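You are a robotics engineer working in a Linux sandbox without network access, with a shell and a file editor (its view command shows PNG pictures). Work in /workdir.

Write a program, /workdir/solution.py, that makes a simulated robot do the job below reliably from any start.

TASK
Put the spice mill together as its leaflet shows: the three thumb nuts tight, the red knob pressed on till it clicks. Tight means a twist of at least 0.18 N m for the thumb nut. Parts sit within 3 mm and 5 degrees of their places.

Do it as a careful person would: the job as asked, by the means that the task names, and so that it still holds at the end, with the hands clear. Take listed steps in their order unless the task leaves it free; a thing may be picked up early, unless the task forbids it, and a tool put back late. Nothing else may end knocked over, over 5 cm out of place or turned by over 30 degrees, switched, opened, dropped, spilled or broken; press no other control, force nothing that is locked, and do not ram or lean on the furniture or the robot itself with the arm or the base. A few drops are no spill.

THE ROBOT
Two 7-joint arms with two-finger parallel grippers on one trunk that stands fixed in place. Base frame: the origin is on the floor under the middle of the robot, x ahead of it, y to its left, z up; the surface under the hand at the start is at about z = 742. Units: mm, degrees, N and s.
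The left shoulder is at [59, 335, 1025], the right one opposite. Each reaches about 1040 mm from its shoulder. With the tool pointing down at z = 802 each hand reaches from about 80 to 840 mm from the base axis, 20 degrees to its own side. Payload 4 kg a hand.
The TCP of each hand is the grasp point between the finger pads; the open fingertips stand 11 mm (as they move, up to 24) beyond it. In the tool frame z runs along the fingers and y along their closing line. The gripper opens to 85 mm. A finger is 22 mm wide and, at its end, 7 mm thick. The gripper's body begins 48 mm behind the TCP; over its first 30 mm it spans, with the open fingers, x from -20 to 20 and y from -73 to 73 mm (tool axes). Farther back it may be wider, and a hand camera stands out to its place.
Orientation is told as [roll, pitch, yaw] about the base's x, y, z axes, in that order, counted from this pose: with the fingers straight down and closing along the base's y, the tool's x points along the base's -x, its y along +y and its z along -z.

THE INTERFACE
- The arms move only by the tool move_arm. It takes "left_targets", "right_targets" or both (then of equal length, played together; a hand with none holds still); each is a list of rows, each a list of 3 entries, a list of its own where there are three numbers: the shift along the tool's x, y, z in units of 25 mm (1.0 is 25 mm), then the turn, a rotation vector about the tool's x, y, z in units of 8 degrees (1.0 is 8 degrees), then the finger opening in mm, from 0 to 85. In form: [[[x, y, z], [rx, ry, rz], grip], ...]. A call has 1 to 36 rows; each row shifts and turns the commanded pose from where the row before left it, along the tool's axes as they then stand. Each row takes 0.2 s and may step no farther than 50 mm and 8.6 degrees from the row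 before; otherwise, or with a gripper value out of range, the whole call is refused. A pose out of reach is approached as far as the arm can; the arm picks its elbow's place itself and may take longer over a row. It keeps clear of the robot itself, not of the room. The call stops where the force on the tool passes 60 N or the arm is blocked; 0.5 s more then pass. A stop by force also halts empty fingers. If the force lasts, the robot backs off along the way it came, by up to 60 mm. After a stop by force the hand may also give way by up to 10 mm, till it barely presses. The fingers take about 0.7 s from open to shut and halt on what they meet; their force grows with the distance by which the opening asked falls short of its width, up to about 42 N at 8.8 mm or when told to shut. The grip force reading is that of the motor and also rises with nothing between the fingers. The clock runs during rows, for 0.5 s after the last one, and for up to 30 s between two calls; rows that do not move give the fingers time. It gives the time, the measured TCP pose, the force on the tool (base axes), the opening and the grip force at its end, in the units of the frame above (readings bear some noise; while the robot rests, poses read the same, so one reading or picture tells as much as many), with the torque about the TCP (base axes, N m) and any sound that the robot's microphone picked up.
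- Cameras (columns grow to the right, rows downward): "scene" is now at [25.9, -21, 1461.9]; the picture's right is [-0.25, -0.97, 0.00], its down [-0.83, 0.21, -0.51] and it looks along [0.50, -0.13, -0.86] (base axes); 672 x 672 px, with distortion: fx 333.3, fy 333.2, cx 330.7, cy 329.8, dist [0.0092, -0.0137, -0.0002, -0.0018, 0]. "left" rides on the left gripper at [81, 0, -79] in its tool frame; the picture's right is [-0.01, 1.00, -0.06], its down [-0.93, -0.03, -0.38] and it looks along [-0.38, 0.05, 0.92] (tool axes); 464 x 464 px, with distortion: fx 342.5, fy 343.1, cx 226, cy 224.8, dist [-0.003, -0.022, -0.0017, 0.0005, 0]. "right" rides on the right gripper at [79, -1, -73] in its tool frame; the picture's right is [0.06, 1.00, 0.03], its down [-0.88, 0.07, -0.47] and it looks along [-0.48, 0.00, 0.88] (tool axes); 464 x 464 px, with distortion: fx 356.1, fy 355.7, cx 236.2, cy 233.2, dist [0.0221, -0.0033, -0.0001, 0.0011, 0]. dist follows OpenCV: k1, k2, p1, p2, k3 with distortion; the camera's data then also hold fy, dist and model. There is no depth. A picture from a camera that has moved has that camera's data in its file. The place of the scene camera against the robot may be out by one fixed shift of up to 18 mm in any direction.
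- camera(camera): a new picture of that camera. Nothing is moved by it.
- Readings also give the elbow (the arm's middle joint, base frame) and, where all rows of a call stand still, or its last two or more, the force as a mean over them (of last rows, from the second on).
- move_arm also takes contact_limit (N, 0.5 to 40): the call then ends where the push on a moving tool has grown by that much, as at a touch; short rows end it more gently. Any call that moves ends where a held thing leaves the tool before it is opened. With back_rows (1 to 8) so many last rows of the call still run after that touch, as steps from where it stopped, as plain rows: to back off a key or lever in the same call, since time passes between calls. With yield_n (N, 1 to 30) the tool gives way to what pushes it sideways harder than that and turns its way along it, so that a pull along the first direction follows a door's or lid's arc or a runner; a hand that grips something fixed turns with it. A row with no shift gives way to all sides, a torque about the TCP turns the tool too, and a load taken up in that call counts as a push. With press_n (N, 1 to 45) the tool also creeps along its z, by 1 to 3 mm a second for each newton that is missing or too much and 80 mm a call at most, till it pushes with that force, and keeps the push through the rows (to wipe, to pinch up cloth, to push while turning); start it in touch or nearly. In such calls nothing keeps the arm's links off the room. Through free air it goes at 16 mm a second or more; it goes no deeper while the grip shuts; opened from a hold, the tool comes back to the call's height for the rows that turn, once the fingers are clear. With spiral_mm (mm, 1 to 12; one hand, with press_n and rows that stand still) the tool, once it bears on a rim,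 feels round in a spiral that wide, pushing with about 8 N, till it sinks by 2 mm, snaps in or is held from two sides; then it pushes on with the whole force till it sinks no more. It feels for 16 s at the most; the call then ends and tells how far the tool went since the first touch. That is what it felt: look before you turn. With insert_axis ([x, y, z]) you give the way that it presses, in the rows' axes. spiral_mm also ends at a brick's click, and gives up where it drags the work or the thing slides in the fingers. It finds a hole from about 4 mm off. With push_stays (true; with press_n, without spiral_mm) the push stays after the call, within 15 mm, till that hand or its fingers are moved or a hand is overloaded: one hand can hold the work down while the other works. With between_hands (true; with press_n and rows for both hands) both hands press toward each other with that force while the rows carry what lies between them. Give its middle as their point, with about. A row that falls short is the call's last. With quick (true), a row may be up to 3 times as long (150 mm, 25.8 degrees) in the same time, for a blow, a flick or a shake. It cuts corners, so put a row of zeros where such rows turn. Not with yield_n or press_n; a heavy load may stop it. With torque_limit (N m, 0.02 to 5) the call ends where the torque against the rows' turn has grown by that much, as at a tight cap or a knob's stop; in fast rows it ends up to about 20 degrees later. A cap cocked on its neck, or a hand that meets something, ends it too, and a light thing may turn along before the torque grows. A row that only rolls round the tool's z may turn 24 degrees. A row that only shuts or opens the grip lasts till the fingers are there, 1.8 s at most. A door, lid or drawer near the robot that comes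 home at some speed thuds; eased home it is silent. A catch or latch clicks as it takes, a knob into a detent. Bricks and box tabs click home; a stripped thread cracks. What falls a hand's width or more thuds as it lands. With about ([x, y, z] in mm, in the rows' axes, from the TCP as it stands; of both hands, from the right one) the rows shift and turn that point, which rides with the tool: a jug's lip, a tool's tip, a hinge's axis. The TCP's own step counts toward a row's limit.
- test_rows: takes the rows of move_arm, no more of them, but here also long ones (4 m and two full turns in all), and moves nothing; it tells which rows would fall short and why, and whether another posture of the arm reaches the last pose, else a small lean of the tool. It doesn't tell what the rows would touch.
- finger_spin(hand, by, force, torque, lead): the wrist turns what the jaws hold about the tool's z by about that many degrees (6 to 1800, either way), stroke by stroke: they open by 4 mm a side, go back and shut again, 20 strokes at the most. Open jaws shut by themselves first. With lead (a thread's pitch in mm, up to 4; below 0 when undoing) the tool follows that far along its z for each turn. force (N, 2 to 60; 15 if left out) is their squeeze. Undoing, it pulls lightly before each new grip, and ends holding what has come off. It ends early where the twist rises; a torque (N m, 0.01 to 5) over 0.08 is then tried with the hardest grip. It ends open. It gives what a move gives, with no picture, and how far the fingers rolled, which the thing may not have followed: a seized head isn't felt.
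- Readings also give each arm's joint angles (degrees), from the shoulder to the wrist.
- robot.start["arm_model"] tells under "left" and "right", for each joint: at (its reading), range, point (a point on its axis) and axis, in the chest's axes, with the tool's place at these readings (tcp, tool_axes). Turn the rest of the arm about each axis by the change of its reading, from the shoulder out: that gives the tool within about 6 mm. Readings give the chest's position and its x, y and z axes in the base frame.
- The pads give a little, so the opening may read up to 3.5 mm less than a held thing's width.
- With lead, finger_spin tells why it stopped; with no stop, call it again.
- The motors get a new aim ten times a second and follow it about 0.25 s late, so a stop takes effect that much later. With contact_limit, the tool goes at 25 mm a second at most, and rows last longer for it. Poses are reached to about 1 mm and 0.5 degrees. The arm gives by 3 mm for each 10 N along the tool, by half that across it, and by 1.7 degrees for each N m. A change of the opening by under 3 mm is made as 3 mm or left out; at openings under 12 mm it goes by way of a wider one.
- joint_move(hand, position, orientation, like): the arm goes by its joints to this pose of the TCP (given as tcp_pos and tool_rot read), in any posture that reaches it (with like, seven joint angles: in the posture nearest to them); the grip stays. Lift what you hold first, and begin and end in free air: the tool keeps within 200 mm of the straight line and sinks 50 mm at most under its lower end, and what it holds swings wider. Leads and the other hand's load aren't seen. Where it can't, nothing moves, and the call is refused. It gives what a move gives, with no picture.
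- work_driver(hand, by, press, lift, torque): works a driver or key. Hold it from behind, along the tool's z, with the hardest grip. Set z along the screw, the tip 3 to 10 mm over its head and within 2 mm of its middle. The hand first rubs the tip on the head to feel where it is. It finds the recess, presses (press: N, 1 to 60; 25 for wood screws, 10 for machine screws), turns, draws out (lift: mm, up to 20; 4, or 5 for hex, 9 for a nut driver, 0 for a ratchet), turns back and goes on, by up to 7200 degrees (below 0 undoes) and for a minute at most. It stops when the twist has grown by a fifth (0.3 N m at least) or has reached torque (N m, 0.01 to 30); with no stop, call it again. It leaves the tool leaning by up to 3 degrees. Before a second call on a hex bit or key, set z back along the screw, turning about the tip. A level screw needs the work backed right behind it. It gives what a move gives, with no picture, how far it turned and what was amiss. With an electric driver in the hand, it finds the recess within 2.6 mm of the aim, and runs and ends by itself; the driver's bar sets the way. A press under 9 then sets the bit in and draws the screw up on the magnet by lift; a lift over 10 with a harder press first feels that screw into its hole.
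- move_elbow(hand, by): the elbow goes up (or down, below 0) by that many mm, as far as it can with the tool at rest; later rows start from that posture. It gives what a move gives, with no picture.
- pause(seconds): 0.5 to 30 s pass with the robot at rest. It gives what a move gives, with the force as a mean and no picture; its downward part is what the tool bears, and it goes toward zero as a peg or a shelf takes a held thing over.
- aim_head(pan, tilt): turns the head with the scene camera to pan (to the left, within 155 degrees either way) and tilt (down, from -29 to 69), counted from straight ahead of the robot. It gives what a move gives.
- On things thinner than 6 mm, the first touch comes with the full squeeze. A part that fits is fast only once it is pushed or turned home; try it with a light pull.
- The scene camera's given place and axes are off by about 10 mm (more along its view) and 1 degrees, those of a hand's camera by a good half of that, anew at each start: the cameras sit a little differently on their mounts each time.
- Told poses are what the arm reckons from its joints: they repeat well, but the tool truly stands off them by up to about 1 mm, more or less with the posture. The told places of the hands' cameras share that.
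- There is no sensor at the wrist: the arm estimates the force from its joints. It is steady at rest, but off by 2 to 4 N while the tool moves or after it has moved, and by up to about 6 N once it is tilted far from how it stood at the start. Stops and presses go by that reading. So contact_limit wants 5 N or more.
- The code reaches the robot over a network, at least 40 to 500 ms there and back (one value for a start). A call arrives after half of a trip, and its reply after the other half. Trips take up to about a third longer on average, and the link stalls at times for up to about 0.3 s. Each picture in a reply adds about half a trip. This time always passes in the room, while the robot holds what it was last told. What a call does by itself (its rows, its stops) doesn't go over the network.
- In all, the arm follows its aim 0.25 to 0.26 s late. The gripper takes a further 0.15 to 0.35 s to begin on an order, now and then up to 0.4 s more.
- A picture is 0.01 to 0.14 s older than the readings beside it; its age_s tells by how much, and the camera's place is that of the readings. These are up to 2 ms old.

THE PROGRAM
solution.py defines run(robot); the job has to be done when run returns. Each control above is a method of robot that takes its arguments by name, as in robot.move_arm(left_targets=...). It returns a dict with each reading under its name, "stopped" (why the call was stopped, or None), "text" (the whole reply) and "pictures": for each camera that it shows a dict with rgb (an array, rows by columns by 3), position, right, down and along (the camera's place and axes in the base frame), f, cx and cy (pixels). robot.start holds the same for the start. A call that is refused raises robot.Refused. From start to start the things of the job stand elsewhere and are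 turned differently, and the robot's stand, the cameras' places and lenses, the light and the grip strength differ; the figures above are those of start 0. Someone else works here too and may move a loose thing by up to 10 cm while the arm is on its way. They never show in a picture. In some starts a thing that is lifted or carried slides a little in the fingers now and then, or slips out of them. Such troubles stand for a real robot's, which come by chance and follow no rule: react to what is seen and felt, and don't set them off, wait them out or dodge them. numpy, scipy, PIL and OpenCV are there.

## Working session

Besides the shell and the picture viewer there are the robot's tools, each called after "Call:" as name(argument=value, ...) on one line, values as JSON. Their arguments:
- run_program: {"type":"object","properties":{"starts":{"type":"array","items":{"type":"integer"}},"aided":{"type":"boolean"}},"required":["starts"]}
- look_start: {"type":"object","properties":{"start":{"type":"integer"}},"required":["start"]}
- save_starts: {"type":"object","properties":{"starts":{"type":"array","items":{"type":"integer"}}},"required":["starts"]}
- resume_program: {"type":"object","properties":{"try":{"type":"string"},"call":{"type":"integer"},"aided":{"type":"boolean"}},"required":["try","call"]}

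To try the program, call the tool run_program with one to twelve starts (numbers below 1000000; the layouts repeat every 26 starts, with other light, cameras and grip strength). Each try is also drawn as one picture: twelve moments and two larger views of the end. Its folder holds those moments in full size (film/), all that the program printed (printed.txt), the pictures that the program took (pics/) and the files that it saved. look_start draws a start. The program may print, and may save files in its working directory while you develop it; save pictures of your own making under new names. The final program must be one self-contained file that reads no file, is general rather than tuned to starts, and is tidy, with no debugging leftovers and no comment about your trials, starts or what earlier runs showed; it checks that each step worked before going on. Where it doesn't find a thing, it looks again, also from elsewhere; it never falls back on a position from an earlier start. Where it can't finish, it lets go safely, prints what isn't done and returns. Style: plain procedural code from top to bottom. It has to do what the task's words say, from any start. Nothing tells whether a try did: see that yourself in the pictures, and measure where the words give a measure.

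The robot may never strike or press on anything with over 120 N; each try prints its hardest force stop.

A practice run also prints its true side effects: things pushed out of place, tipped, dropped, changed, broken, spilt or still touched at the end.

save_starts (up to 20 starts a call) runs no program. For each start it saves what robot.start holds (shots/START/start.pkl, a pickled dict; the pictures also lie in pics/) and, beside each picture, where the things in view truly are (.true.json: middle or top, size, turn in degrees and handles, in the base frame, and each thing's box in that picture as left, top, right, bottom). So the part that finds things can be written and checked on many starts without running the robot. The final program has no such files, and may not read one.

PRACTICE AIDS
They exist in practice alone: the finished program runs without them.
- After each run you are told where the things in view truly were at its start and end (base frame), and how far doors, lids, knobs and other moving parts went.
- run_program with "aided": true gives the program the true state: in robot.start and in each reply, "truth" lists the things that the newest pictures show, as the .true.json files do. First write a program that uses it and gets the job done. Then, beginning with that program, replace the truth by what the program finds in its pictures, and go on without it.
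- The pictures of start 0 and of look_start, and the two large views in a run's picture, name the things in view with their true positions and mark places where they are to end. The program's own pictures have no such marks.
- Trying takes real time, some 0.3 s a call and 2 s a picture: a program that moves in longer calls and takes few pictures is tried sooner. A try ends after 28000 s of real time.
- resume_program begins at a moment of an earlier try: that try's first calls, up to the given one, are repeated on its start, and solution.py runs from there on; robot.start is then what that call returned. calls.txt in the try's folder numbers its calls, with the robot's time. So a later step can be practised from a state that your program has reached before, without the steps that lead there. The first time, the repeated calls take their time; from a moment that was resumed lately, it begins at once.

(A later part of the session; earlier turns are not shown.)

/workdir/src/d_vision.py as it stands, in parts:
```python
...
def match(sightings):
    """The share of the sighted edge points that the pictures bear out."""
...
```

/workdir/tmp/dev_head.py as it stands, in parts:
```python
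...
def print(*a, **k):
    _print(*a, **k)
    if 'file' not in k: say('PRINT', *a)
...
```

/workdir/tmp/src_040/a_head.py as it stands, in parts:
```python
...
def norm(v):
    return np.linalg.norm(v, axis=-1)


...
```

```bash
cd /workdir && sed -n 70,160p runs/040_start42/log.txt | grep -v look_at | cut -c1-170
```

```text
 184  422   fit 45 measure_hold drawer 0.45 [-0.2   0.04  0.01] [ 0.01 -0.04 -0.06] true [0.6 1.  0.1] tilt 7
 184  422   fit 46 measure_hold drawer 0.46 [ 0.04 -0.03 -0.03] [ 0.06 -0.21  0.  ] true [1.4 1.2 0.8] tilt 7
 184  422    hold drawer 0.0 0.45 0.46 [-0.97 -0.24 -0.68] 2.75
 186  427   fit 47 measure_hold drawer 0.42 [ 0.02 -0.13  0.  ] [ 0.01 -0.01  0.13] true [-0.3  1.4  0.8] tilt 1
 186  427   fit 48 measure_hold drawer 0.41 [-0.3  -0.19  0.03] [-0.15  0.24  0.  ] true [-0.3  1.4  0.8] tilt 1
 186  427    hold drawer 0.45 0.42 0.41 [ 0.06 -0.11  0.03] 0.3
 202  451   fit 53 measure_hold drawer 0.40 [ 0.02 -0.13 -0.02] [-0.03  0.02 -0.06] true [0.5 0.8 0.4] tilt 0
 202  451   fit 54 measure_hold drawer 0.45 [-0.07 -0.08  0.45] [-0.23  0.37  0.  ] true [0.9 1.1 0.9] tilt 0
 202  451    hold drawer 0.0 0.4 0.45 [-0.39 -0.43 -0.57] 0.48
 206  460   fit 55 measure_hold drawer 0.39 [-0.33 -0.07 -0.04] [ 0.   -0.   -0.01] true [-0.2  0.6 -0.7] tilt 3
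 206  460   fit 56 measure_hold drawer 0.43 [ 0.03 -0.04 -0.11] [ 0.15 -0.36  0.  ] true [0.6 1.  1.9] tilt 3
 206  460    hold drawer 0.4 0.39 0.43 [-1.22 -0.5  -2.65] 0.4
 206  460   fit 57 measure body 0.30 [-0.63 -0.11 -0.05] [-0.    0.    0.05] true [-0.9 -2.8 -8. ] tilt 0
 206  460   fit 58 measure body 0.26 [ 0.49  0.11 -0.34] [ 0.  -0.   0.1] true [ 0.4 -3.8 -7.7] tilt 0
 206  460   fit 59 measure body 0.32 [-0.35 -0.44 -0.57] [-0.   0.  -0.2] true [-0.6 -2.3 -7.4] tilt 0
 209  465    > move_arm {'contact_limit': 6} stopped in row 6 (right hand): touch [1.0, -0.7, 0.4]
 210  467    > move_arm {'contact_limit': 6} stopped in row 6 (right hand): touch [0.5, 0.3, -0.7]
 211  469    > move_arm {'contact_limit': 6} stopped in row 5 (right hand): touch [0.9, 0.1, -0.6]
 211  470 PRINT Setback: the drawer does not go in
 214  477   fit 60 measure_hold drawer 0.38 [ 0.01 -0.05 -0.02] [-0.03  0.01  0.07] true [ 0.2  1.3 -1.4] tilt 2
 214  477   fit 61 measure_hold drawer 0.38 [ 0.29 -0.02  0.16] [ 0.19 -0.3  -0.  ] true [0.4 1.6 0.5] tilt 2
 214  477    hold drawer 0.39 0.38 0.38 [-0.21 -0.38 -1.86] 0.34
 215  477    > move_arm {'contact_limit': 6} stopped in row 13 (right hand): touch [0.1, 0.4, 2.5]
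 233  506   fit 66 measure_hold drawer 0.38 [0.01 0.08 0.03] [-0.    0.02  0.17] true [-0.9  1.3  0.2] tilt 0
 233  506   fit 67 measure_hold drawer 0.44 [-0.36 -0.16  0.27] [-0.43  0.68  0.  ] true [-0.7  1.4  0.4] tilt 0
 233  506    hold drawer 0.0 0.38 0.44 [-0.18  0.02 -0.2 ] 0.84
 237  515   fit 68 measure_hold drawer 0.42 [-0.03  0.19 -0.08] [-0.02  0.02 -0.05] true [-0.5  0.9 -0.5] tilt 1
 237  515   fit 69 measure_hold drawer 0.48 [-0.57 -0.07 -0.06] [-0.15  0.37 -0.  ] true [-0.1  0.9  0.1] tilt 1
 237  515    hold drawer 0.38 0.42 0.48 [-0.42  0.19 -0.64] 0.44
 237  515   fit 70 measure body 0.37 [-0.69 -0.2  -0.06] [-0.    0.    0.09] true [-1.3 -2.4 -7.4] tilt 0
 237  515   fit 71 measure body 0.25 [-0.42 -0.18 -0.32] [0.   0.   0.45] true [-3.2 -3.2 -7.1] tilt 0
 237  515   fit 72 measure body 0.36 [-0.16 -0.21 -0.44] [0.   0.   0.04] true [-1.1 -2.1 -6.9] tilt 0
 244  522    > move_arm {'contact_limit': 6} stopped in row 6 (right hand): touch [0.0, 0.2, -0.4]
 245  524    > move_arm {'contact_limit': 6} stopped in row 5 (right hand): touch [1.0, -0.7, -0.3]
 246  526    > move_arm {'contact_limit': 6} stopped in row 6 (right hand): touch [1.9, 0.2, -0.2]
 247  528    > move_arm {'contact_limit': 6} stopped in row 7 (right hand): touch [0.3, 0.4, -0.4]
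 248  530    > move_arm {'contact_limit': 6} stopped in row 6 (right hand): touch [1.3, -0.8, 0.4]
 248  532 PRINT Setback: the drawer does not go in
 251  538   fit 73 measure_hold drawer 0.41 [-0.12  0.02 -0.05] [-0.   -0.02 -0.18] true [ 0.   1.3 -0.8] tilt 1
 251  538   fit 74 measure_hold drawer 0.46 [-0.56 -0.28 -0.11] [-0.32  0.51 -0.  ] true [ 0.4  1.5 -0.2] tilt 1
 251  538    hold drawer 0.42 0.41 0.46 [-0.51 -0.16 -0.66] 0.62
 267  564   fit 79 measure_hold drawer 0.41 [-0.04 -0.15 -0.01] [-0.04  0.06 -0.  ] true [-0.2  0.8  0.6] tilt 0
 267  564   fit 80 measure_hold drawer 0.44 [-0.06 -0.07  0.57] [-0.25  0.4   0.  ] true [0.2 1.1 1. ] tilt 0
 267  564    hold drawer 0.0 0.41 0.44 [-0.44 -0.44 -0.44] 0.54
 271  573   fit 81 measure_hold drawer 0.48 [-0.15 -0.19 -0.1 ] [-0.01  0.   -0.09] true [-0.   0.6  0.1] tilt 1
 271  573   fit 82 measure_hold drawer 0.51 [-0.1  -0.02  0.16] [-0.1   0.25 -0.  ] true [0.2 0.7 0.5] tilt 1
 271  573    hold drawer 0.41 0.48 0.51 [-0.44 -0.29 -0.44] 0.29
 271  573   fit 83 measure body 0.27 [-0.11 -0.25 -0.12] [0.   0.   0.16] true [-2.8 -3.3 -6.8] tilt 0
 271  573   fit 84 measure body 0.22 [-0.22 -0.25 -0.13] [-0.   -0.    0.32] true [-5.9 -4.9 -6.8] tilt 0
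 271  573   fit 85 measure body 0.27 [-0.31 -0.34 -0.67] [0.   0.   0.11] true [-2.5 -2.9 -6.2] tilt 0
 279  582    > move_arm {'contact_limit': 6} stopped in row 6 (right hand): touch [0.0, -0.7, 0.3]
 280  584    > move_arm {'contact_limit': 6} stopped in row 5 (right hand): touch [0.4, -0.7, 0.3]
 281  586    > move_arm {'contact_limit': 6} stopped in row 6 (right hand): touch [0.2, 0.0, -0.6]
 281  587 PRINT Setback: the drawer does not go in
 284  594   fit 86 measure_hold drawer 0.42 [-0.06 -0.03 -0.02] [-0.02  0.01  0.06] true [-0.5  1.7 -0. ] tilt 0
 284  594   fit 87 measure_hold drawer 0.44 [-0.31 -0.14  0.31] [-0.27  0.43  0.  ] true [-0.4  1.8  0.2] tilt 0
 284  594    hold drawer 0.48 0.42 0.44 [-0.2  -0.06 -0.21] 0.53
 299  622   fit 92 measure_hold drawer 0.42 [-0.28  0.02 -0.09] [-0.03  0.04 -0.29] true [-0.4  1.6  0.5] tilt 0
 299  622   fit 93 measure_hold drawer 0.45 [-0.56 -0.31 -0.24] [-0.24  0.39  0.  ] true [-0.1  1.7  0.7] tilt 0
 299  622    hold drawer 0.0 0.42 0.45 [-0.5  -0.08 -0.33] 0.58
 301  627   fit 94 measure_hold drawer 0.46 [-0.05  0.01 -0.07] [-0.    0.03  0.01] true [-0.2  1.3  0.3] tilt 0
 301  627   fit 95 measure_hold drawer 0.50 [-0.3  -0.05  0.17] [-0.11  0.35  0.  ] true [0.2 1.3 0.6] tilt 0
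 301  627    hold drawer 0.42 0.46 0.5 [-0.35 -0.04 -0.39] 0.39
 315  657   fit 100 measure_hold drawer 0.52 [-0.49  0.01 -0.01] [ 0.02  0.01 -0.24] true [ 1.4 -0.   0.5] tilt 0
 315  657   fit 101 measure_hold drawer 0.52 [-0.22 -0.06 -0.04] [-0.    0.01  0.  ] true [ 1.4 -0.   0.6] tilt 0
 315  657    hold drawer 0.0 0.52 0.52 [-0.52  0.01 -0.04] 0.25
 319  666   fit 102 measure_hold drawer 0.42 [ 0.21 -0.3   0.01] [ 0.01 -0.01  0.55] true [ 1.1  0.9 -2.4] tilt 5
 319  666   fit 103 measure_hold drawer 0.47 [-0.05  0.07  0.02] [ 0.11 -0.26 -0.  ] true [ 1.1  0.8 -0.1] tilt 5
 319  666    hold drawer 0.52 0.42 0.47 [ 0.2  -0.21 -2.31] 3.35
 319  666   fit 104 measure body 0.40 [-1.22 -0.92 -0.12] [-0.   -0.   -0.27] true [-1.1  0.2 -6. ] tilt 0
 319  666   fit 105 measure body 0.13 [-0.89 -0.1  -0.43] [ 0.   -0.   -0.21] true [-4.6 -3.8 -5.7] tilt 0
```

```bash
cd /workdir && grep -E "body|PRINT|DONE" runs/040_start42/log.txt | head -60 | cut -c1-170; grep -h "slide_body body" runs/0{34,39,40}*/log.txt | cut -c1-150
```

```text
  73  143 DONE take_stock
  92  214   fit 9 look_at body 0.57 [-0.34  0.44 -0.08] [0.  0.  0.1] true [ 0.3 -0.1  0.8] tilt 0
  92  214   fit 10 look_at body 0.58 [-0.06  0.07  0.03] [0.   0.   0.05] true [ 0.3 -0.2  0.7] tilt 0
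  95  219   fit 11 look_at body 0.58 [ 0.14 -0.26  0.13] [ 0.    0.   -0.06] true [0.2 0.1 0.6] tilt 0
  95  219   fit 12 look_at body 0.57 [-0.03  0.08 -0.01] [0.   0.   0.01] true [ 0.2 -0.   0.6] tilt 0
 109  256   fit 13 slide_body body 0.27 [ 0.1   0.2  -0.64] [ 0.   -0.    0.22] true [ 1.3  0.3 -9. ] tilt 0
 109  256 DONE make_room
 145  321   fit 30 measure body 0.34 [ 0.28  0.62 -0.12] [ 0.   -0.    0.19] true [ 1.  -3.5 -8.9] tilt 0
 145  321   fit 31 measure body 0.20 [ 0.16  0.24 -1.49] [ 0.    0.   -0.19] true [ 1.1  0.  -7.5] tilt 0
 145  321   fit 32 measure body 0.35 [ 0.14  0.15 -0.79] [ 0.   -0.   -0.29] true [ 0.8 -3.7 -8.1] tilt 0
 155  337 PRINT Setback: the drawer is not in the fingers
 206  460   fit 57 measure body 0.30 [-0.63 -0.11 -0.05] [-0.    0.    0.05] true [-0.9 -2.8 -8. ] tilt 0
 206  460   fit 58 measure body 0.26 [ 0.49  0.11 -0.34] [ 0.  -0.   0.1] true [ 0.4 -3.8 -7.7] tilt 0
 206  460   fit 59 measure body 0.32 [-0.35 -0.44 -0.57] [-0.   0.  -0.2] true [-0.6 -2.3 -7.4] tilt 0
 211  470 PRINT Setback: the drawer does not go in
 237  515   fit 70 measure body 0.37 [-0.69 -0.2  -0.06] [-0.    0.    0.09] true [-1.3 -2.4 -7.4] tilt 0
 237  515   fit 71 measure body 0.25 [-0.42 -0.18 -0.32] [0.   0.   0.45] true [-3.2 -3.2 -7.1] tilt 0
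 237  515   fit 72 measure body 0.36 [-0.16 -0.21 -0.44] [0.   0.   0.04] true [-1.1 -2.1 -6.9] tilt 0
 248  532 PRINT Setback: the drawer does not go in
 271  573   fit 83 measure body 0.27 [-0.11 -0.25 -0.12] [0.   0.   0.16] true [-2.8 -3.3 -6.8] tilt 0
 271  573   fit 84 measure body 0.22 [-0.22 -0.25 -0.13] [-0.   -0.    0.32] true [-5.9 -4.9 -6.8] tilt 0
 271  573   fit 85 measure body 0.27 [-0.31 -0.34 -0.67] [0.   0.   0.11] true [-2.5 -2.9 -6.2] tilt 0
 281  587 PRINT Setback: the drawer does not go in
 319  666   fit 104 measure body 0.40 [-1.22 -0.92 -0.12] [-0.   -0.   -0.27] true [-1.1  0.2 -6. ] tilt 0
 319  666   fit 105 measure body 0.13 [-0.89 -0.1  -0.43] [ 0.   -0.   -0.21] true [-4.6 -3.8 -5.7] tilt 0
 319  666   fit 106 measure body 0.43 [-0.55 -0.26 -1.22] [-0.   -0.   -0.01] true [-0.5  0.4 -4.8] tilt 0
 330  686   fit 107 measure body 0.26 [ 0.02 -0.15 -1.02] [ 0.   -0.    0.24] true [-1.5  0.6 -3.8] tilt 0
 330  686   fit 108 measure body 0.19 [-0.79  0.27 -0.69] [-0.   -0.   -0.08] true [ 2.5  3.4 -4.1] tilt 0
 337  704 DONE shut_drawer
 357  733   fit 120 measure body 0.43 [-0.34  0.08 -0.61] [-0.    0.   -0.26] true [ 0.4 -0.3 -3.2] tilt 0
 357  733   fit 121 measure body 0.27 [-0.71  0.26  0.4 ] [0.   0.   0.23] true [-0.8  0.3 -4.2] tilt 0
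 357  733   fit 122 measure body 0.50 [-0.23  0.12 -2.05] [ 0.    0.   -0.11] true [ 0.6 -0.4 -1.2] tilt 0
 366  749 DONE stack ring
 382  780   fit 134 measure body 0.55 [-0.2   0.12 -0.61] [0.  0.  0.1] true [ 0.8 -0.5 -0.5] tilt 0
 382  780   fit 135 measure body 0.56 [-0.23  0.19 -1.37] [-0.    0.    0.15] true [ 0.9 -0.6  0.2] tilt 0
 382  780   fit 136 measure body 0.56 [-0.07  0.09 -0.86] [-0.    0.    0.08] true [ 0.9 -0.6  0.3] tilt 0
 390  796 DONE stack cone
 408  836   fit 148 measure body 0.54 [-0.02  0.02  0.04] [-0.    0.   -0.03] true [0.1 0.2 0.3] tilt 0
 408  836   fit 149 measure body 0.53 [ 0.57 -0.52  0.01] [-0.    0.   -0.06] true [ 0.3 -0.1  0.3] tilt 0
 408  836   fit 150 measure body 0.54 [-0.01  0.01  0.06] [-0.  0. -0.] true [0.1 0.2 0.2] tilt 0
 414  847 DONE stack sleeve
 430  876   fit 165 measure body 0.50 [-0.08  0.09 -0.26] [ 0.    0.   -0.06] true [0.2 0.9 0.5] tilt 0
 430  876   fit 166 measure body 0.50 [-0.07 -0.45  0.07] [ 0.    0.   -0.01] true [0.2 0.6 0.1] tilt 0
 430  876   fit 167 measure body 0.51 [-0.01 -0.05 -0.68] [-0.    0.   -0.05] true [0.2 0.9 1.1] tilt 0
 435  888 DONE stack hopper
 452  915   fit 179 measure body 0.50 [0.23 0.09 0.21] [-0.   -0.    0.03] true [ 0.8 -1.   0.9] tilt 0
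 452  915   fit 180 measure body 0.42 [-0.28  0.48  0.06] [-0.    0.   -0.07] true [ 0.5 -0.6  1.1] tilt 0
 452  915   fit 181 measure body 0.51 [0.08 0.02 0.23] [-0.    0.   -0.03] true [ 0.7 -1.   0.7] tilt 0
 468  936   fit 183 measure body 0.48 [-0.17 -0.17  0.06] [ 0.    0.   -0.23] true [ 0.9 -0.8  0.6] tilt 0
 468  936   fit 184 measure body 0.48 [-0.17 -0.18  0.11] [ 0.    0.   -0.22] true [ 0.9 -0.8  0.6] tilt 0
 468  936   fit 185 measure body 0.49 [-0.09 -0.09 -0.02] [ 0.    0.   -0.04] true [ 1.  -0.7  0.7] tilt 0
 511 1125 DONE screw_on -67.0
 513 1128   fit 194 measure body 0.49 [ 0.16  0.23 -0.16] [ 0.    0.   -0.38] true [ 0.6 -0.2  0.8] tilt 0
 513 1128   fit 195 measure body 0.48 [-0.26 -0.26 -0.12] [ 0.    0.   -0.23] true [ 0.2 -0.5  0.8] tilt 0
 513 1128   fit 196 measure body 0.50 [ 0.01  0.04 -0.12] [ 0.    0.   -0.03] true [ 0.6 -0.2  0.9] tilt 0
 527 1185 DONE tighten -67.0
 546 1216   fit 207 measure body 0.42 [-0.11 -0.01  0.41] [ 0.    0.   -0.22] true [-0.9  0.6  0.5] tilt 0
 546 1216   fit 208 measure body 0.31 [ 0.35 -0.18 -0.44] [ 0.   -0.   -0.23] true [ 0.3 -0.   1.4] tilt 0
 546 1216   fit 209 measure body 0.45 [-0.19  0.16  0.76] [0.   0.   0.03] true [-0.7  0.4 -0.2] tilt 0
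 561 1236   fit 211 measure body 0.42 [-0.05 -0.02  0.04] [0.   0.   0.32] true [-0.6  0.5 -0.3] tilt 0
 114  240   fit 13 slide_body body 0.57 [0.28 0.16 0.75] [-0.   -0.01 -0.13] true [-0.4  0.7  0.3] tilt 0
 109  256   fit 13 slide_body body 0.27 [ 0.1   0.2  -0.64] [ 0.   -0.    0.22] true [ 1.3  0.3 -9. ] tilt 0
 140  305   fit 18 slide_body body 0.51 [ 0.   -0.07  1.31] [-0.    0.    0.27] true [-0.9 -0.5  0.4] tilt 0
  94  233   fit 5 slide_body body 0.54 [-0.21 -0.21  0.7 ] [-0.    0.   -0.76] true [-0.8  0.3 -0. ] tilt 0
 110  230   fit 13 slide_body body 0.51 [0.28 0.26 1.52] [-0.   -0.    0.18] true [1.  0.3 1.4] tilt 0
 129  297   fit 21 slide_body body 0.20 [ 0.26 -0.09  0.17] [-0.   -0.    0.13] true [3.7 0.3 3.1] tilt 0
```

```bash
cd /workdir && sed -n '/^9[5-9] /p;/^10[0-3] /p' runs/040_start42/joints.txt | cut -c1-45,100-250; echo;  sed -n '/^9[4-9] /p;/^10[0-3] /p' runs/040_start49/joints.txt | cut -c1-45,100-250; echo; sed -n '/^9[6-9] /p;/^10[0-4] /p' runs/040_start44/joints.txt | cut -c1-45,100-250; grep "slide_body body" runs/0{34,39,40}*/log.txt | cut -c1-60; sed -n 20,42p runs/040_start49/log.txt | cut -c1-150
```

```text
96 move_arm l [686 -14 857] [   0   28 -178]   -3  15] 607 open 25.5 0.0 F [-0.2, -1.5, -1.8] 
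97 move_arm l [686 -14 857] [   0   28 -178]   -3  15] 607 open 9.2 39.7 F [-0.7, -2.0, -1.5] 
98 move_arm l [523 -68 854] [   0   28 -178]   -7  25] 529 open 9.7 39.8 F [1.1, 0.7, -9.0] body [ 2.7 -2.7 38.3] tilt 0 yaw 112.0
99 move_arm l [509 -75 867] [   0   29 -178]   -7  25] 522 open 9.7 39.9 F [-1.1, 2.8, 4.2] body [-1.8 -3.6 51.6] tilt 0 yaw 112.0
100 move_arm l [509 -75 868] [   0   29 -178]2  -7  25] 523 open 18.0 0.0 F [-2.3, -1.5, -0.7] body [-2.1 -3.9 51.9] tilt 0 yaw 112.0
101 move_arm l [506 -76 907] [   0   28 -178]7  -6  21] 533 open 18.0 0.0 F [-0.3, -1.2, -2.0] 
102 move_arm l [522 -64 971] [ 0  0 38] [ 31  -8] 662 open 85.1 0.0 F [0.8, -3.1, -0.6] 

95 move_arm r [ 688 -120  936] [  0  28 150]   -4  11] 608 open 26.1 0.1 F [1.0, 0.3, -0.2] 
96 move_arm r [ 688 -121  891] [  0  28 150]   -4  13] 595 open 26.1 0.1 F [-0.3, -0.3, 1.1] 
98 move_arm r [ 687 -121  866] [  0  28 150]   -5  14] 589 open 26.1 0.1 F [1.2, -0.3, 1.2] 
99 move_arm r [ 687 -121  866] [  0  28 150]   -5  14] 587 open 9.9 31.1 F [-0.7, 0.8, 1.1] 
100 move_arm r [ 532 -155  870] [  0  28 150]7  -9  24] 442 open 0.0 24.8 F [1.8, -0.4, 0.5] body [ 0.4  0.8 47.6] tilt 0 yaw -75.0
101 move_arm r [ 532 -155  870] [  0  28 150]7  -9  24] 443 open 9.9 0.1 F [0.7, -0.5, 1.3] 
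102 move_arm r [ 533 -155  940] [  0  28 150]8  -6  17] 466 open 9.9 0.0 F [0.0, 0.1, -1.8] 
103 move_arm r [ 369 -152  968] [   0   23 -1-1  2] 350 open 85.3 0.0 F [1.3, -0.7, 2.2] 

97 move_arm l [656 -14 935] [   0   28 -168]   -4  11] 619 open 27.1 0.1 F [1.0, -0.2, 0.6] 
98 move_arm l [656 -14 889] [   0   28 -168]   -4  13] 607 open 26.9 0.0 F [0.6, 0.6, 1.6] 
100 move_arm l [656 -14 865] [   0   28 -168]2  -4  14] 602 open 26.9 0.0 F [0.4, 1.4, 1.1] 
101 move_arm l [656 -14 865] [   0   28 -168]2  -4  14] 603 open 10.3 31.4 F [1.2, -0.2, -0.1] 
102 move_arm l [540  12 867] [   0   28 -168]7  -7  22] 502 open 0.0 25.6 F [1.1, 1.8, 0.8] body [ 3.  13.  48.1] tilt 0 yaw -33.0
103 move_arm l [540  12 867] [   0   28 -168]7  -7  22] 502 open 10.1 0.0 F [1.0, 1.6, 0.7] 
104 move_arm l [540  12 938] [   0   28 -168]0  -5  16] 522 open 10.1 0.0 F [1.4, 1.1, -0.8] 
runs/034_start16/log.txt: 114  240   fit 13 slide_body body 
runs/040_start42/log.txt: 109  256   fit 13 slide_body body 
runs/040_start44/log.txt: 140  305   fit 18 slide_body body 
runs/040_start48/log.txt:  94  233   fit 5 slide_body body 0
runs/040_start50/log.txt: 110  230   fit 13 slide_body body 
runs/040_start51/log.txt: 129  297   fit 21 slide_body body 
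  88  226   fit 9 measure_hold hopper 0.75 [-0.06 -0.01 -0.01] [ 0.   -0.09  0.05] true [ 0.1 -1.2 -0. ] tilt 0
  88  226   fit 10 measure_hold hopper 0.76 [ 0.02 -0.21 -0.06] [-0.03 -0.01  0.  ] true [ 0.2 -1.2  0.1] tilt 0
  88  226    hold hopper 0.72 0.75 0.76 [-0.07 -0.02 -0.07] 0.11
  94  244   fit 11 look_at body 0.56 [-0.37  0.24  0.1 ] [ 0.   -0.    0.04] true [-0.9 -0.9 -0.3] tilt 0
  94  244   fit 12 look_at body 0.56 [-0.03  0.02  0.09] [ 0.   -0.   -0.02] true [-0.8 -0.9 -0.4] tilt 0
  97  250   fit 13 look_at body 0.57 [ 0.15  0.12 -0.12] [ 0.   -0.   -0.05] true [-1.  -1.  -0.3] tilt 0
  97  250   fit 14 look_at body 0.56 [-0.06 -0.04  0.01] [ 0.   -0.    0.05] true [-0.9 -0.9 -0.3] tilt 0
 100  256    > move_arm {} stopped in row 33 (right hand): the held thing left the tool; the commanded pose is now the measured one [1.8, -0.4, 0.5]
 100  263 PRINT Setback: the body is not in the fingers
 108  277 finds [(0.52, [553.0, -166.0, 828.0], 0), (0.43, [572.0, -161.0, 828.0], 0)]
 110  283    > move_elbow {'hand': 'right', 'by': 22.469131697810553}  [0.4, 0.1, -0.4]
 117  298    > move_elbow {'hand': 'right', 'by': 21.134514875789137}  [1.2, -2.9, -1.1]
 118  300   fit 15 inspect body 0.56 [-0.22 -0.02  0.47] [ 0.   -0.    0.44] true [-0.6 -1.  -0.2] tilt 0
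 118  300 inspect body 0.56 0.0 true [-0.6 -1.  -0.2] tilt 0
 118  300 checkpoint 02
 118  300 DONE make_room
 121  314   fit 16 look_at drawer 0.56 [0.46 0.23 0.18] [ 0.   -0.    0.09] true [-0.1 -1.3 -0.5] tilt 0
 121  314   fit 17 look_at drawer 0.56 [ 0.28  0.07 -0.11] [-0.    0.   -0.01] true [-0.4 -1.4 -0.4] tilt 0
 124  319   fit 18 look_at drawer 0.57 [ 0.01  0.03 -0.33] [0.   0.   0.08] true [-0.4 -1.4 -0.1] tilt 0
 124  319   fit 19 look_at drawer 0.57 [ 0.1   0.01 -0.03] [ 0.   -0.    0.02] true [-0.5 -1.4 -0. ] tilt 0
 131  331   fit 20 measure_hold drawer 0.47 [ 0.03  0.28 -0.23] [ 0.03 -0.03  0.27] true [-0.3 -1.1 -0.6] tilt 0
 131  331   fit 21 measure_hold drawer 0.51 [0.16 0.05 0.  ] [ 0.05 -0.11 -0.  ] true [-0.7 -1.2 -0.1] tilt 0
 131  331    hold drawer 0.0 0.47 0.51 [ 0.38  0.41 -0.73] 0.31
```

```bash
cd /workdir && cat > tmp/w9.py <<'EOF'
import re,glob,collections,numpy as np
R=[]
for f in sorted(glob.glob('runs/0[34]*/log.txt')+glob.glob('runs/029*/log.txt')):
    g=collections.defaultdict(list)
    for l in open(f):
        m=re.match(r' *(\d+) +\d+ +fit \d+ (measure|inspect|look_at) (body|crank) ([\d.]+) .*?(true \[(.*)\].*)?$',l.strip('\n '))
        if m: g[(m[1],m[2],m[3])].append((float(m[4]),np.linalg.norm([float(x) for x in m[6].split()]) if m[6] else -1))
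    for k,v in g.items(): R.append((max(v[-2:]),f[5:-8],k))
for kind in ('body','crank'):
    S=sorted(r for r in R if r[2][2]==kind)
    print(kind,len(S),np.percentile([r[0][0] for r in S],[1,5,50]))
    for r in S[:28 if kind=='body' else 6]: print(r[0][0],round(r[0][1],1),r[1],r[2])
    print('large errors',[(r[0][0],round(r[0][1],1),r[1],r[2][0]) for r in S if r[0][1]>3.2])
EOF
python3 tmp/w9.py; sed -n 245,275p runs/040_start47/log.txt | cut -c1-260
```

```text
body 601 [0.35 0.44 0.59]
0.26 4.1 040_start42 ('330', 'measure', 'body')
0.27 7.3 040_start42 ('271', 'measure', 'body')
0.29 1.9 029_start29 ('242', 'measure', 'body')
0.32 7.8 040_start42 ('206', 'measure', 'body')
0.34 0.3 040_start40 ('319', 'measure', 'body')
0.35 0.2 040_start41 ('252', 'measure', 'body')
0.35 8.9 040_start42 ('145', 'measure', 'body')
0.36 0.3 040_start50 ('298', 'measure', 'body')
0.36 7.3 040_start42 ('237', 'measure', 'body')
0.38 0.5 029_start31 ('270', 'measure', 'body')
0.38 0.5 040_start45 ('349', 'measure', 'body')
0.38 0.7 029_start27 ('274', 'measure', 'body')
0.38 0.9 040_start50 ('335', 'measure', 'body')
0.4 0.7 029_start27 ('286', 'measure', 'body')
0.4 0.9 029_start27 ('324', 'measure', 'body')
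0.4 2.6 040_start44 ('164', 'measure', 'body')
0.41 0.4 029_start31 ('260', 'measure', 'body')
0.41 0.7 040_start43 ('722', 'measure', 'body')
0.41 0.8 040_start43 ('621', 'measure', 'body')
0.41 1.6 029_start29 ('257', 'measure', 'body')
0.41 2.7 029_start28 ('94', 'measure', 'body')
0.42 1.4 029_start34 ('159', 'measure', 'body')
0.43 0.8 040_start42 ('561', 'measure', 'body')
0.43 1.6 029_start27 ('201', 'measure', 'body')
0.43 4.8 040_start42 ('319', 'measure', 'body')
0.44 0.4 040_start50 ('284', 'measure', 'body')
0.44 0.8 040_start50 ('168', 'measure', 'body')
0.44 0.9 034_start18 ('178', 'measure', 'body')
large errors [(0.26, np.float64(4.1), '040_start42', '330'), (0.27, np.float64(7.3), '040_start42', '271'), (0.32, np.float64(7.8), '040_start42', '206'), (0.35, np.float64(8.9), '040_start42', '145'), (0.36, np.float64(7.3), '040_start42', '237'), (0.43, np.float64(4.8), '040_start42', '319')]
crank 118 [0.44   0.4685 0.61  ]
0.4 1.0 040_start47 ('560', 'measure', 'crank')
0.44 0.7 040_start51 ('640', 'measure', 'crank')
0.44 1.4 040_start48 ('641', 'measure', 'crank')
0.45 1.7 040_start43 ('665', 'measure', 'crank')
0.46 0.6 034_start13 ('608', 'measure', 'crank')
0.46 2.2 040_start51 ('586', 'measure', 'crank')
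large errors []
 425 1003   fit 145 measure_hold cover 0.57 [0.03 0.02 0.16] [-0.24  0.52  0.  ] true [ 0.2 -0.9  0.7] tilt 0
 425 1003    hold cover 0.57 0.55 0.57 [-0.12 -0.1  -0.36] 0.6
 428 1006   fit 146 measure_hold cover 0.56 [ 0.01 -0.03 -0.01] [-0.01  0.02  0.  ] true [-0.3 -0.7 -0. ] tilt 0
 428 1006   fit 147 measure_hold cover 0.57 [0.07 0.05 0.26] [-0.2   0.41  0.  ] true [-0.2 -0.6  0.2] tilt 0
 428 1006    hold cover 0.55 0.56 0.57 [-0.1  -0.07 -0.25] 0.49
 428 1006   fit 148 measure body 0.65 [-0.09 -0.35  0.15] [-0.    0.   -0.01] true [ 0.1 -0.8  0.8] tilt 0
 428 1006   fit 149 measure body 0.65 [ 0.67 -0.35  0.29] [-0.   -0.   -0.02] true [ 0.1 -0.8  0.6] tilt 0
 428 1006   fit 150 measure body 0.65 [-0.   -0.01  0.11] [ 0.    0.   -0.01] true [ 0.1 -0.8  0.7] tilt 0
 431 1008    > move_arm {'contact_limit': 6} stopped in row 15 (right hand): touch [2.4, 0.8, -0.7]
 432 1012    > move_arm {'contact_limit': 6} stopped in row 6 (right hand): touch [0.9, 1.3, -2.1]
 432 1014    left 13.24
 433 1014    > move_arm {'press_n': 8, 'spiral_mm': 3, 'insert_axis': [-0.17364817766693044, -0.001718812906288774, 0.9848062530646059]} the right tool went since the first touch: [-1.0, 0.5, -7.6] | stopped in row 3 (right hand): it sank and bears again, or i
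 434 1019    > move_arm {'contact_limit': 6} stopped in row 5 (right hand): touch [1.5, 1.2, -1.0]
 434 1020    left 5.24
 435 1020   fit 151 measure_hold cover 0.32 [-0.33 -0.16 -0.  ] [-0.  0. -0.] true [-0.2 -0.3  0.4] tilt 6
 435 1020   fit 152 measure_hold cover 0.52 [0.24 0.17 0.57] [-0.31  0.64 -0.  ] true [ 0.3 -0.2  0.2] tilt 6
 435 1020    hold cover 0.56 0.32 0.52 [-0.84 -0.34  0.12] 6.71
 435 1020 PRINT Setback: the cover does not go on
 438 1029    > move_elbow {'hand': 'right', 'by': 23.674156866130488}  [2.5, -0.4, -0.8]
 439 1030   fit 153 measure_hold cover 0.64 [-0.02 -0.03  0.01] [-0.02  0.    0.  ] true [ 0.6 -0.4  0.1] tilt 1
 439 1030   fit 154 measure_hold cover 0.64 [-0.    0.01  0.03] [-0.19 -0.05  0.  ] true [ 0.6 -0.4  0.1] tilt 1
 439 1030    hold cover 0.52 0.64 0.64 [-0.03 -0.02  0.04] 0.22
 446 1043   fit 155 look_at cover 0.73 [ 0.13 -0.31  0.02] [-0. -0. -0.] true [ 0.7 -1.1  0. ] tilt 0
 446 1043   fit 156 look_at cover 0.73 [-0.    0.01  0.03] [-0. -0. -0.] true [ 0.7 -1.1 -0. ] tilt 0
 449 1048   fit 157 look_at cover 0.69 [-0.1   0.08  0.1 ] [-0.    0.   -0.01] true [ 0.8 -1.1 -0.1] tilt 0
 449 1048   fit 158 look_at cover 0.72 [ 0.05 -0.02  0.02] [-0.  0. -0.] true [ 0.8 -1.1 -0.1] tilt 0
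 453 1054   fit 159 measure_hold cover 0.59 [-0.06 -0.36  0.01] [-0.04  0.   -0.  ] true [-0.2 -1.  -0.5] tilt 0
 453 1054   fit 160 measure_hold cover 0.61 [-0.01 -0.09 -0.11] [-0.61 -0.    0.  ] true [-0.2 -0.9 -0.4] tilt 0
 453 1054    hold cover 0.0 0.59 0.61 [-0.07 -0.45 -0.11] 0.66
 455 1059   fit 161 measure_hold cover 0.54 [-0.03 -0.03  0.  ] [-0.02  0.03 -0.  ] true [-0.1 -0.2  0.1] tilt 0
 455 1059   fit 162 measure_hold cover 0.56 [0.23 0.12 0.26] [-0.23  0.49 -0.  ] true [ 0.  -0.2  0.4] tilt 0
```

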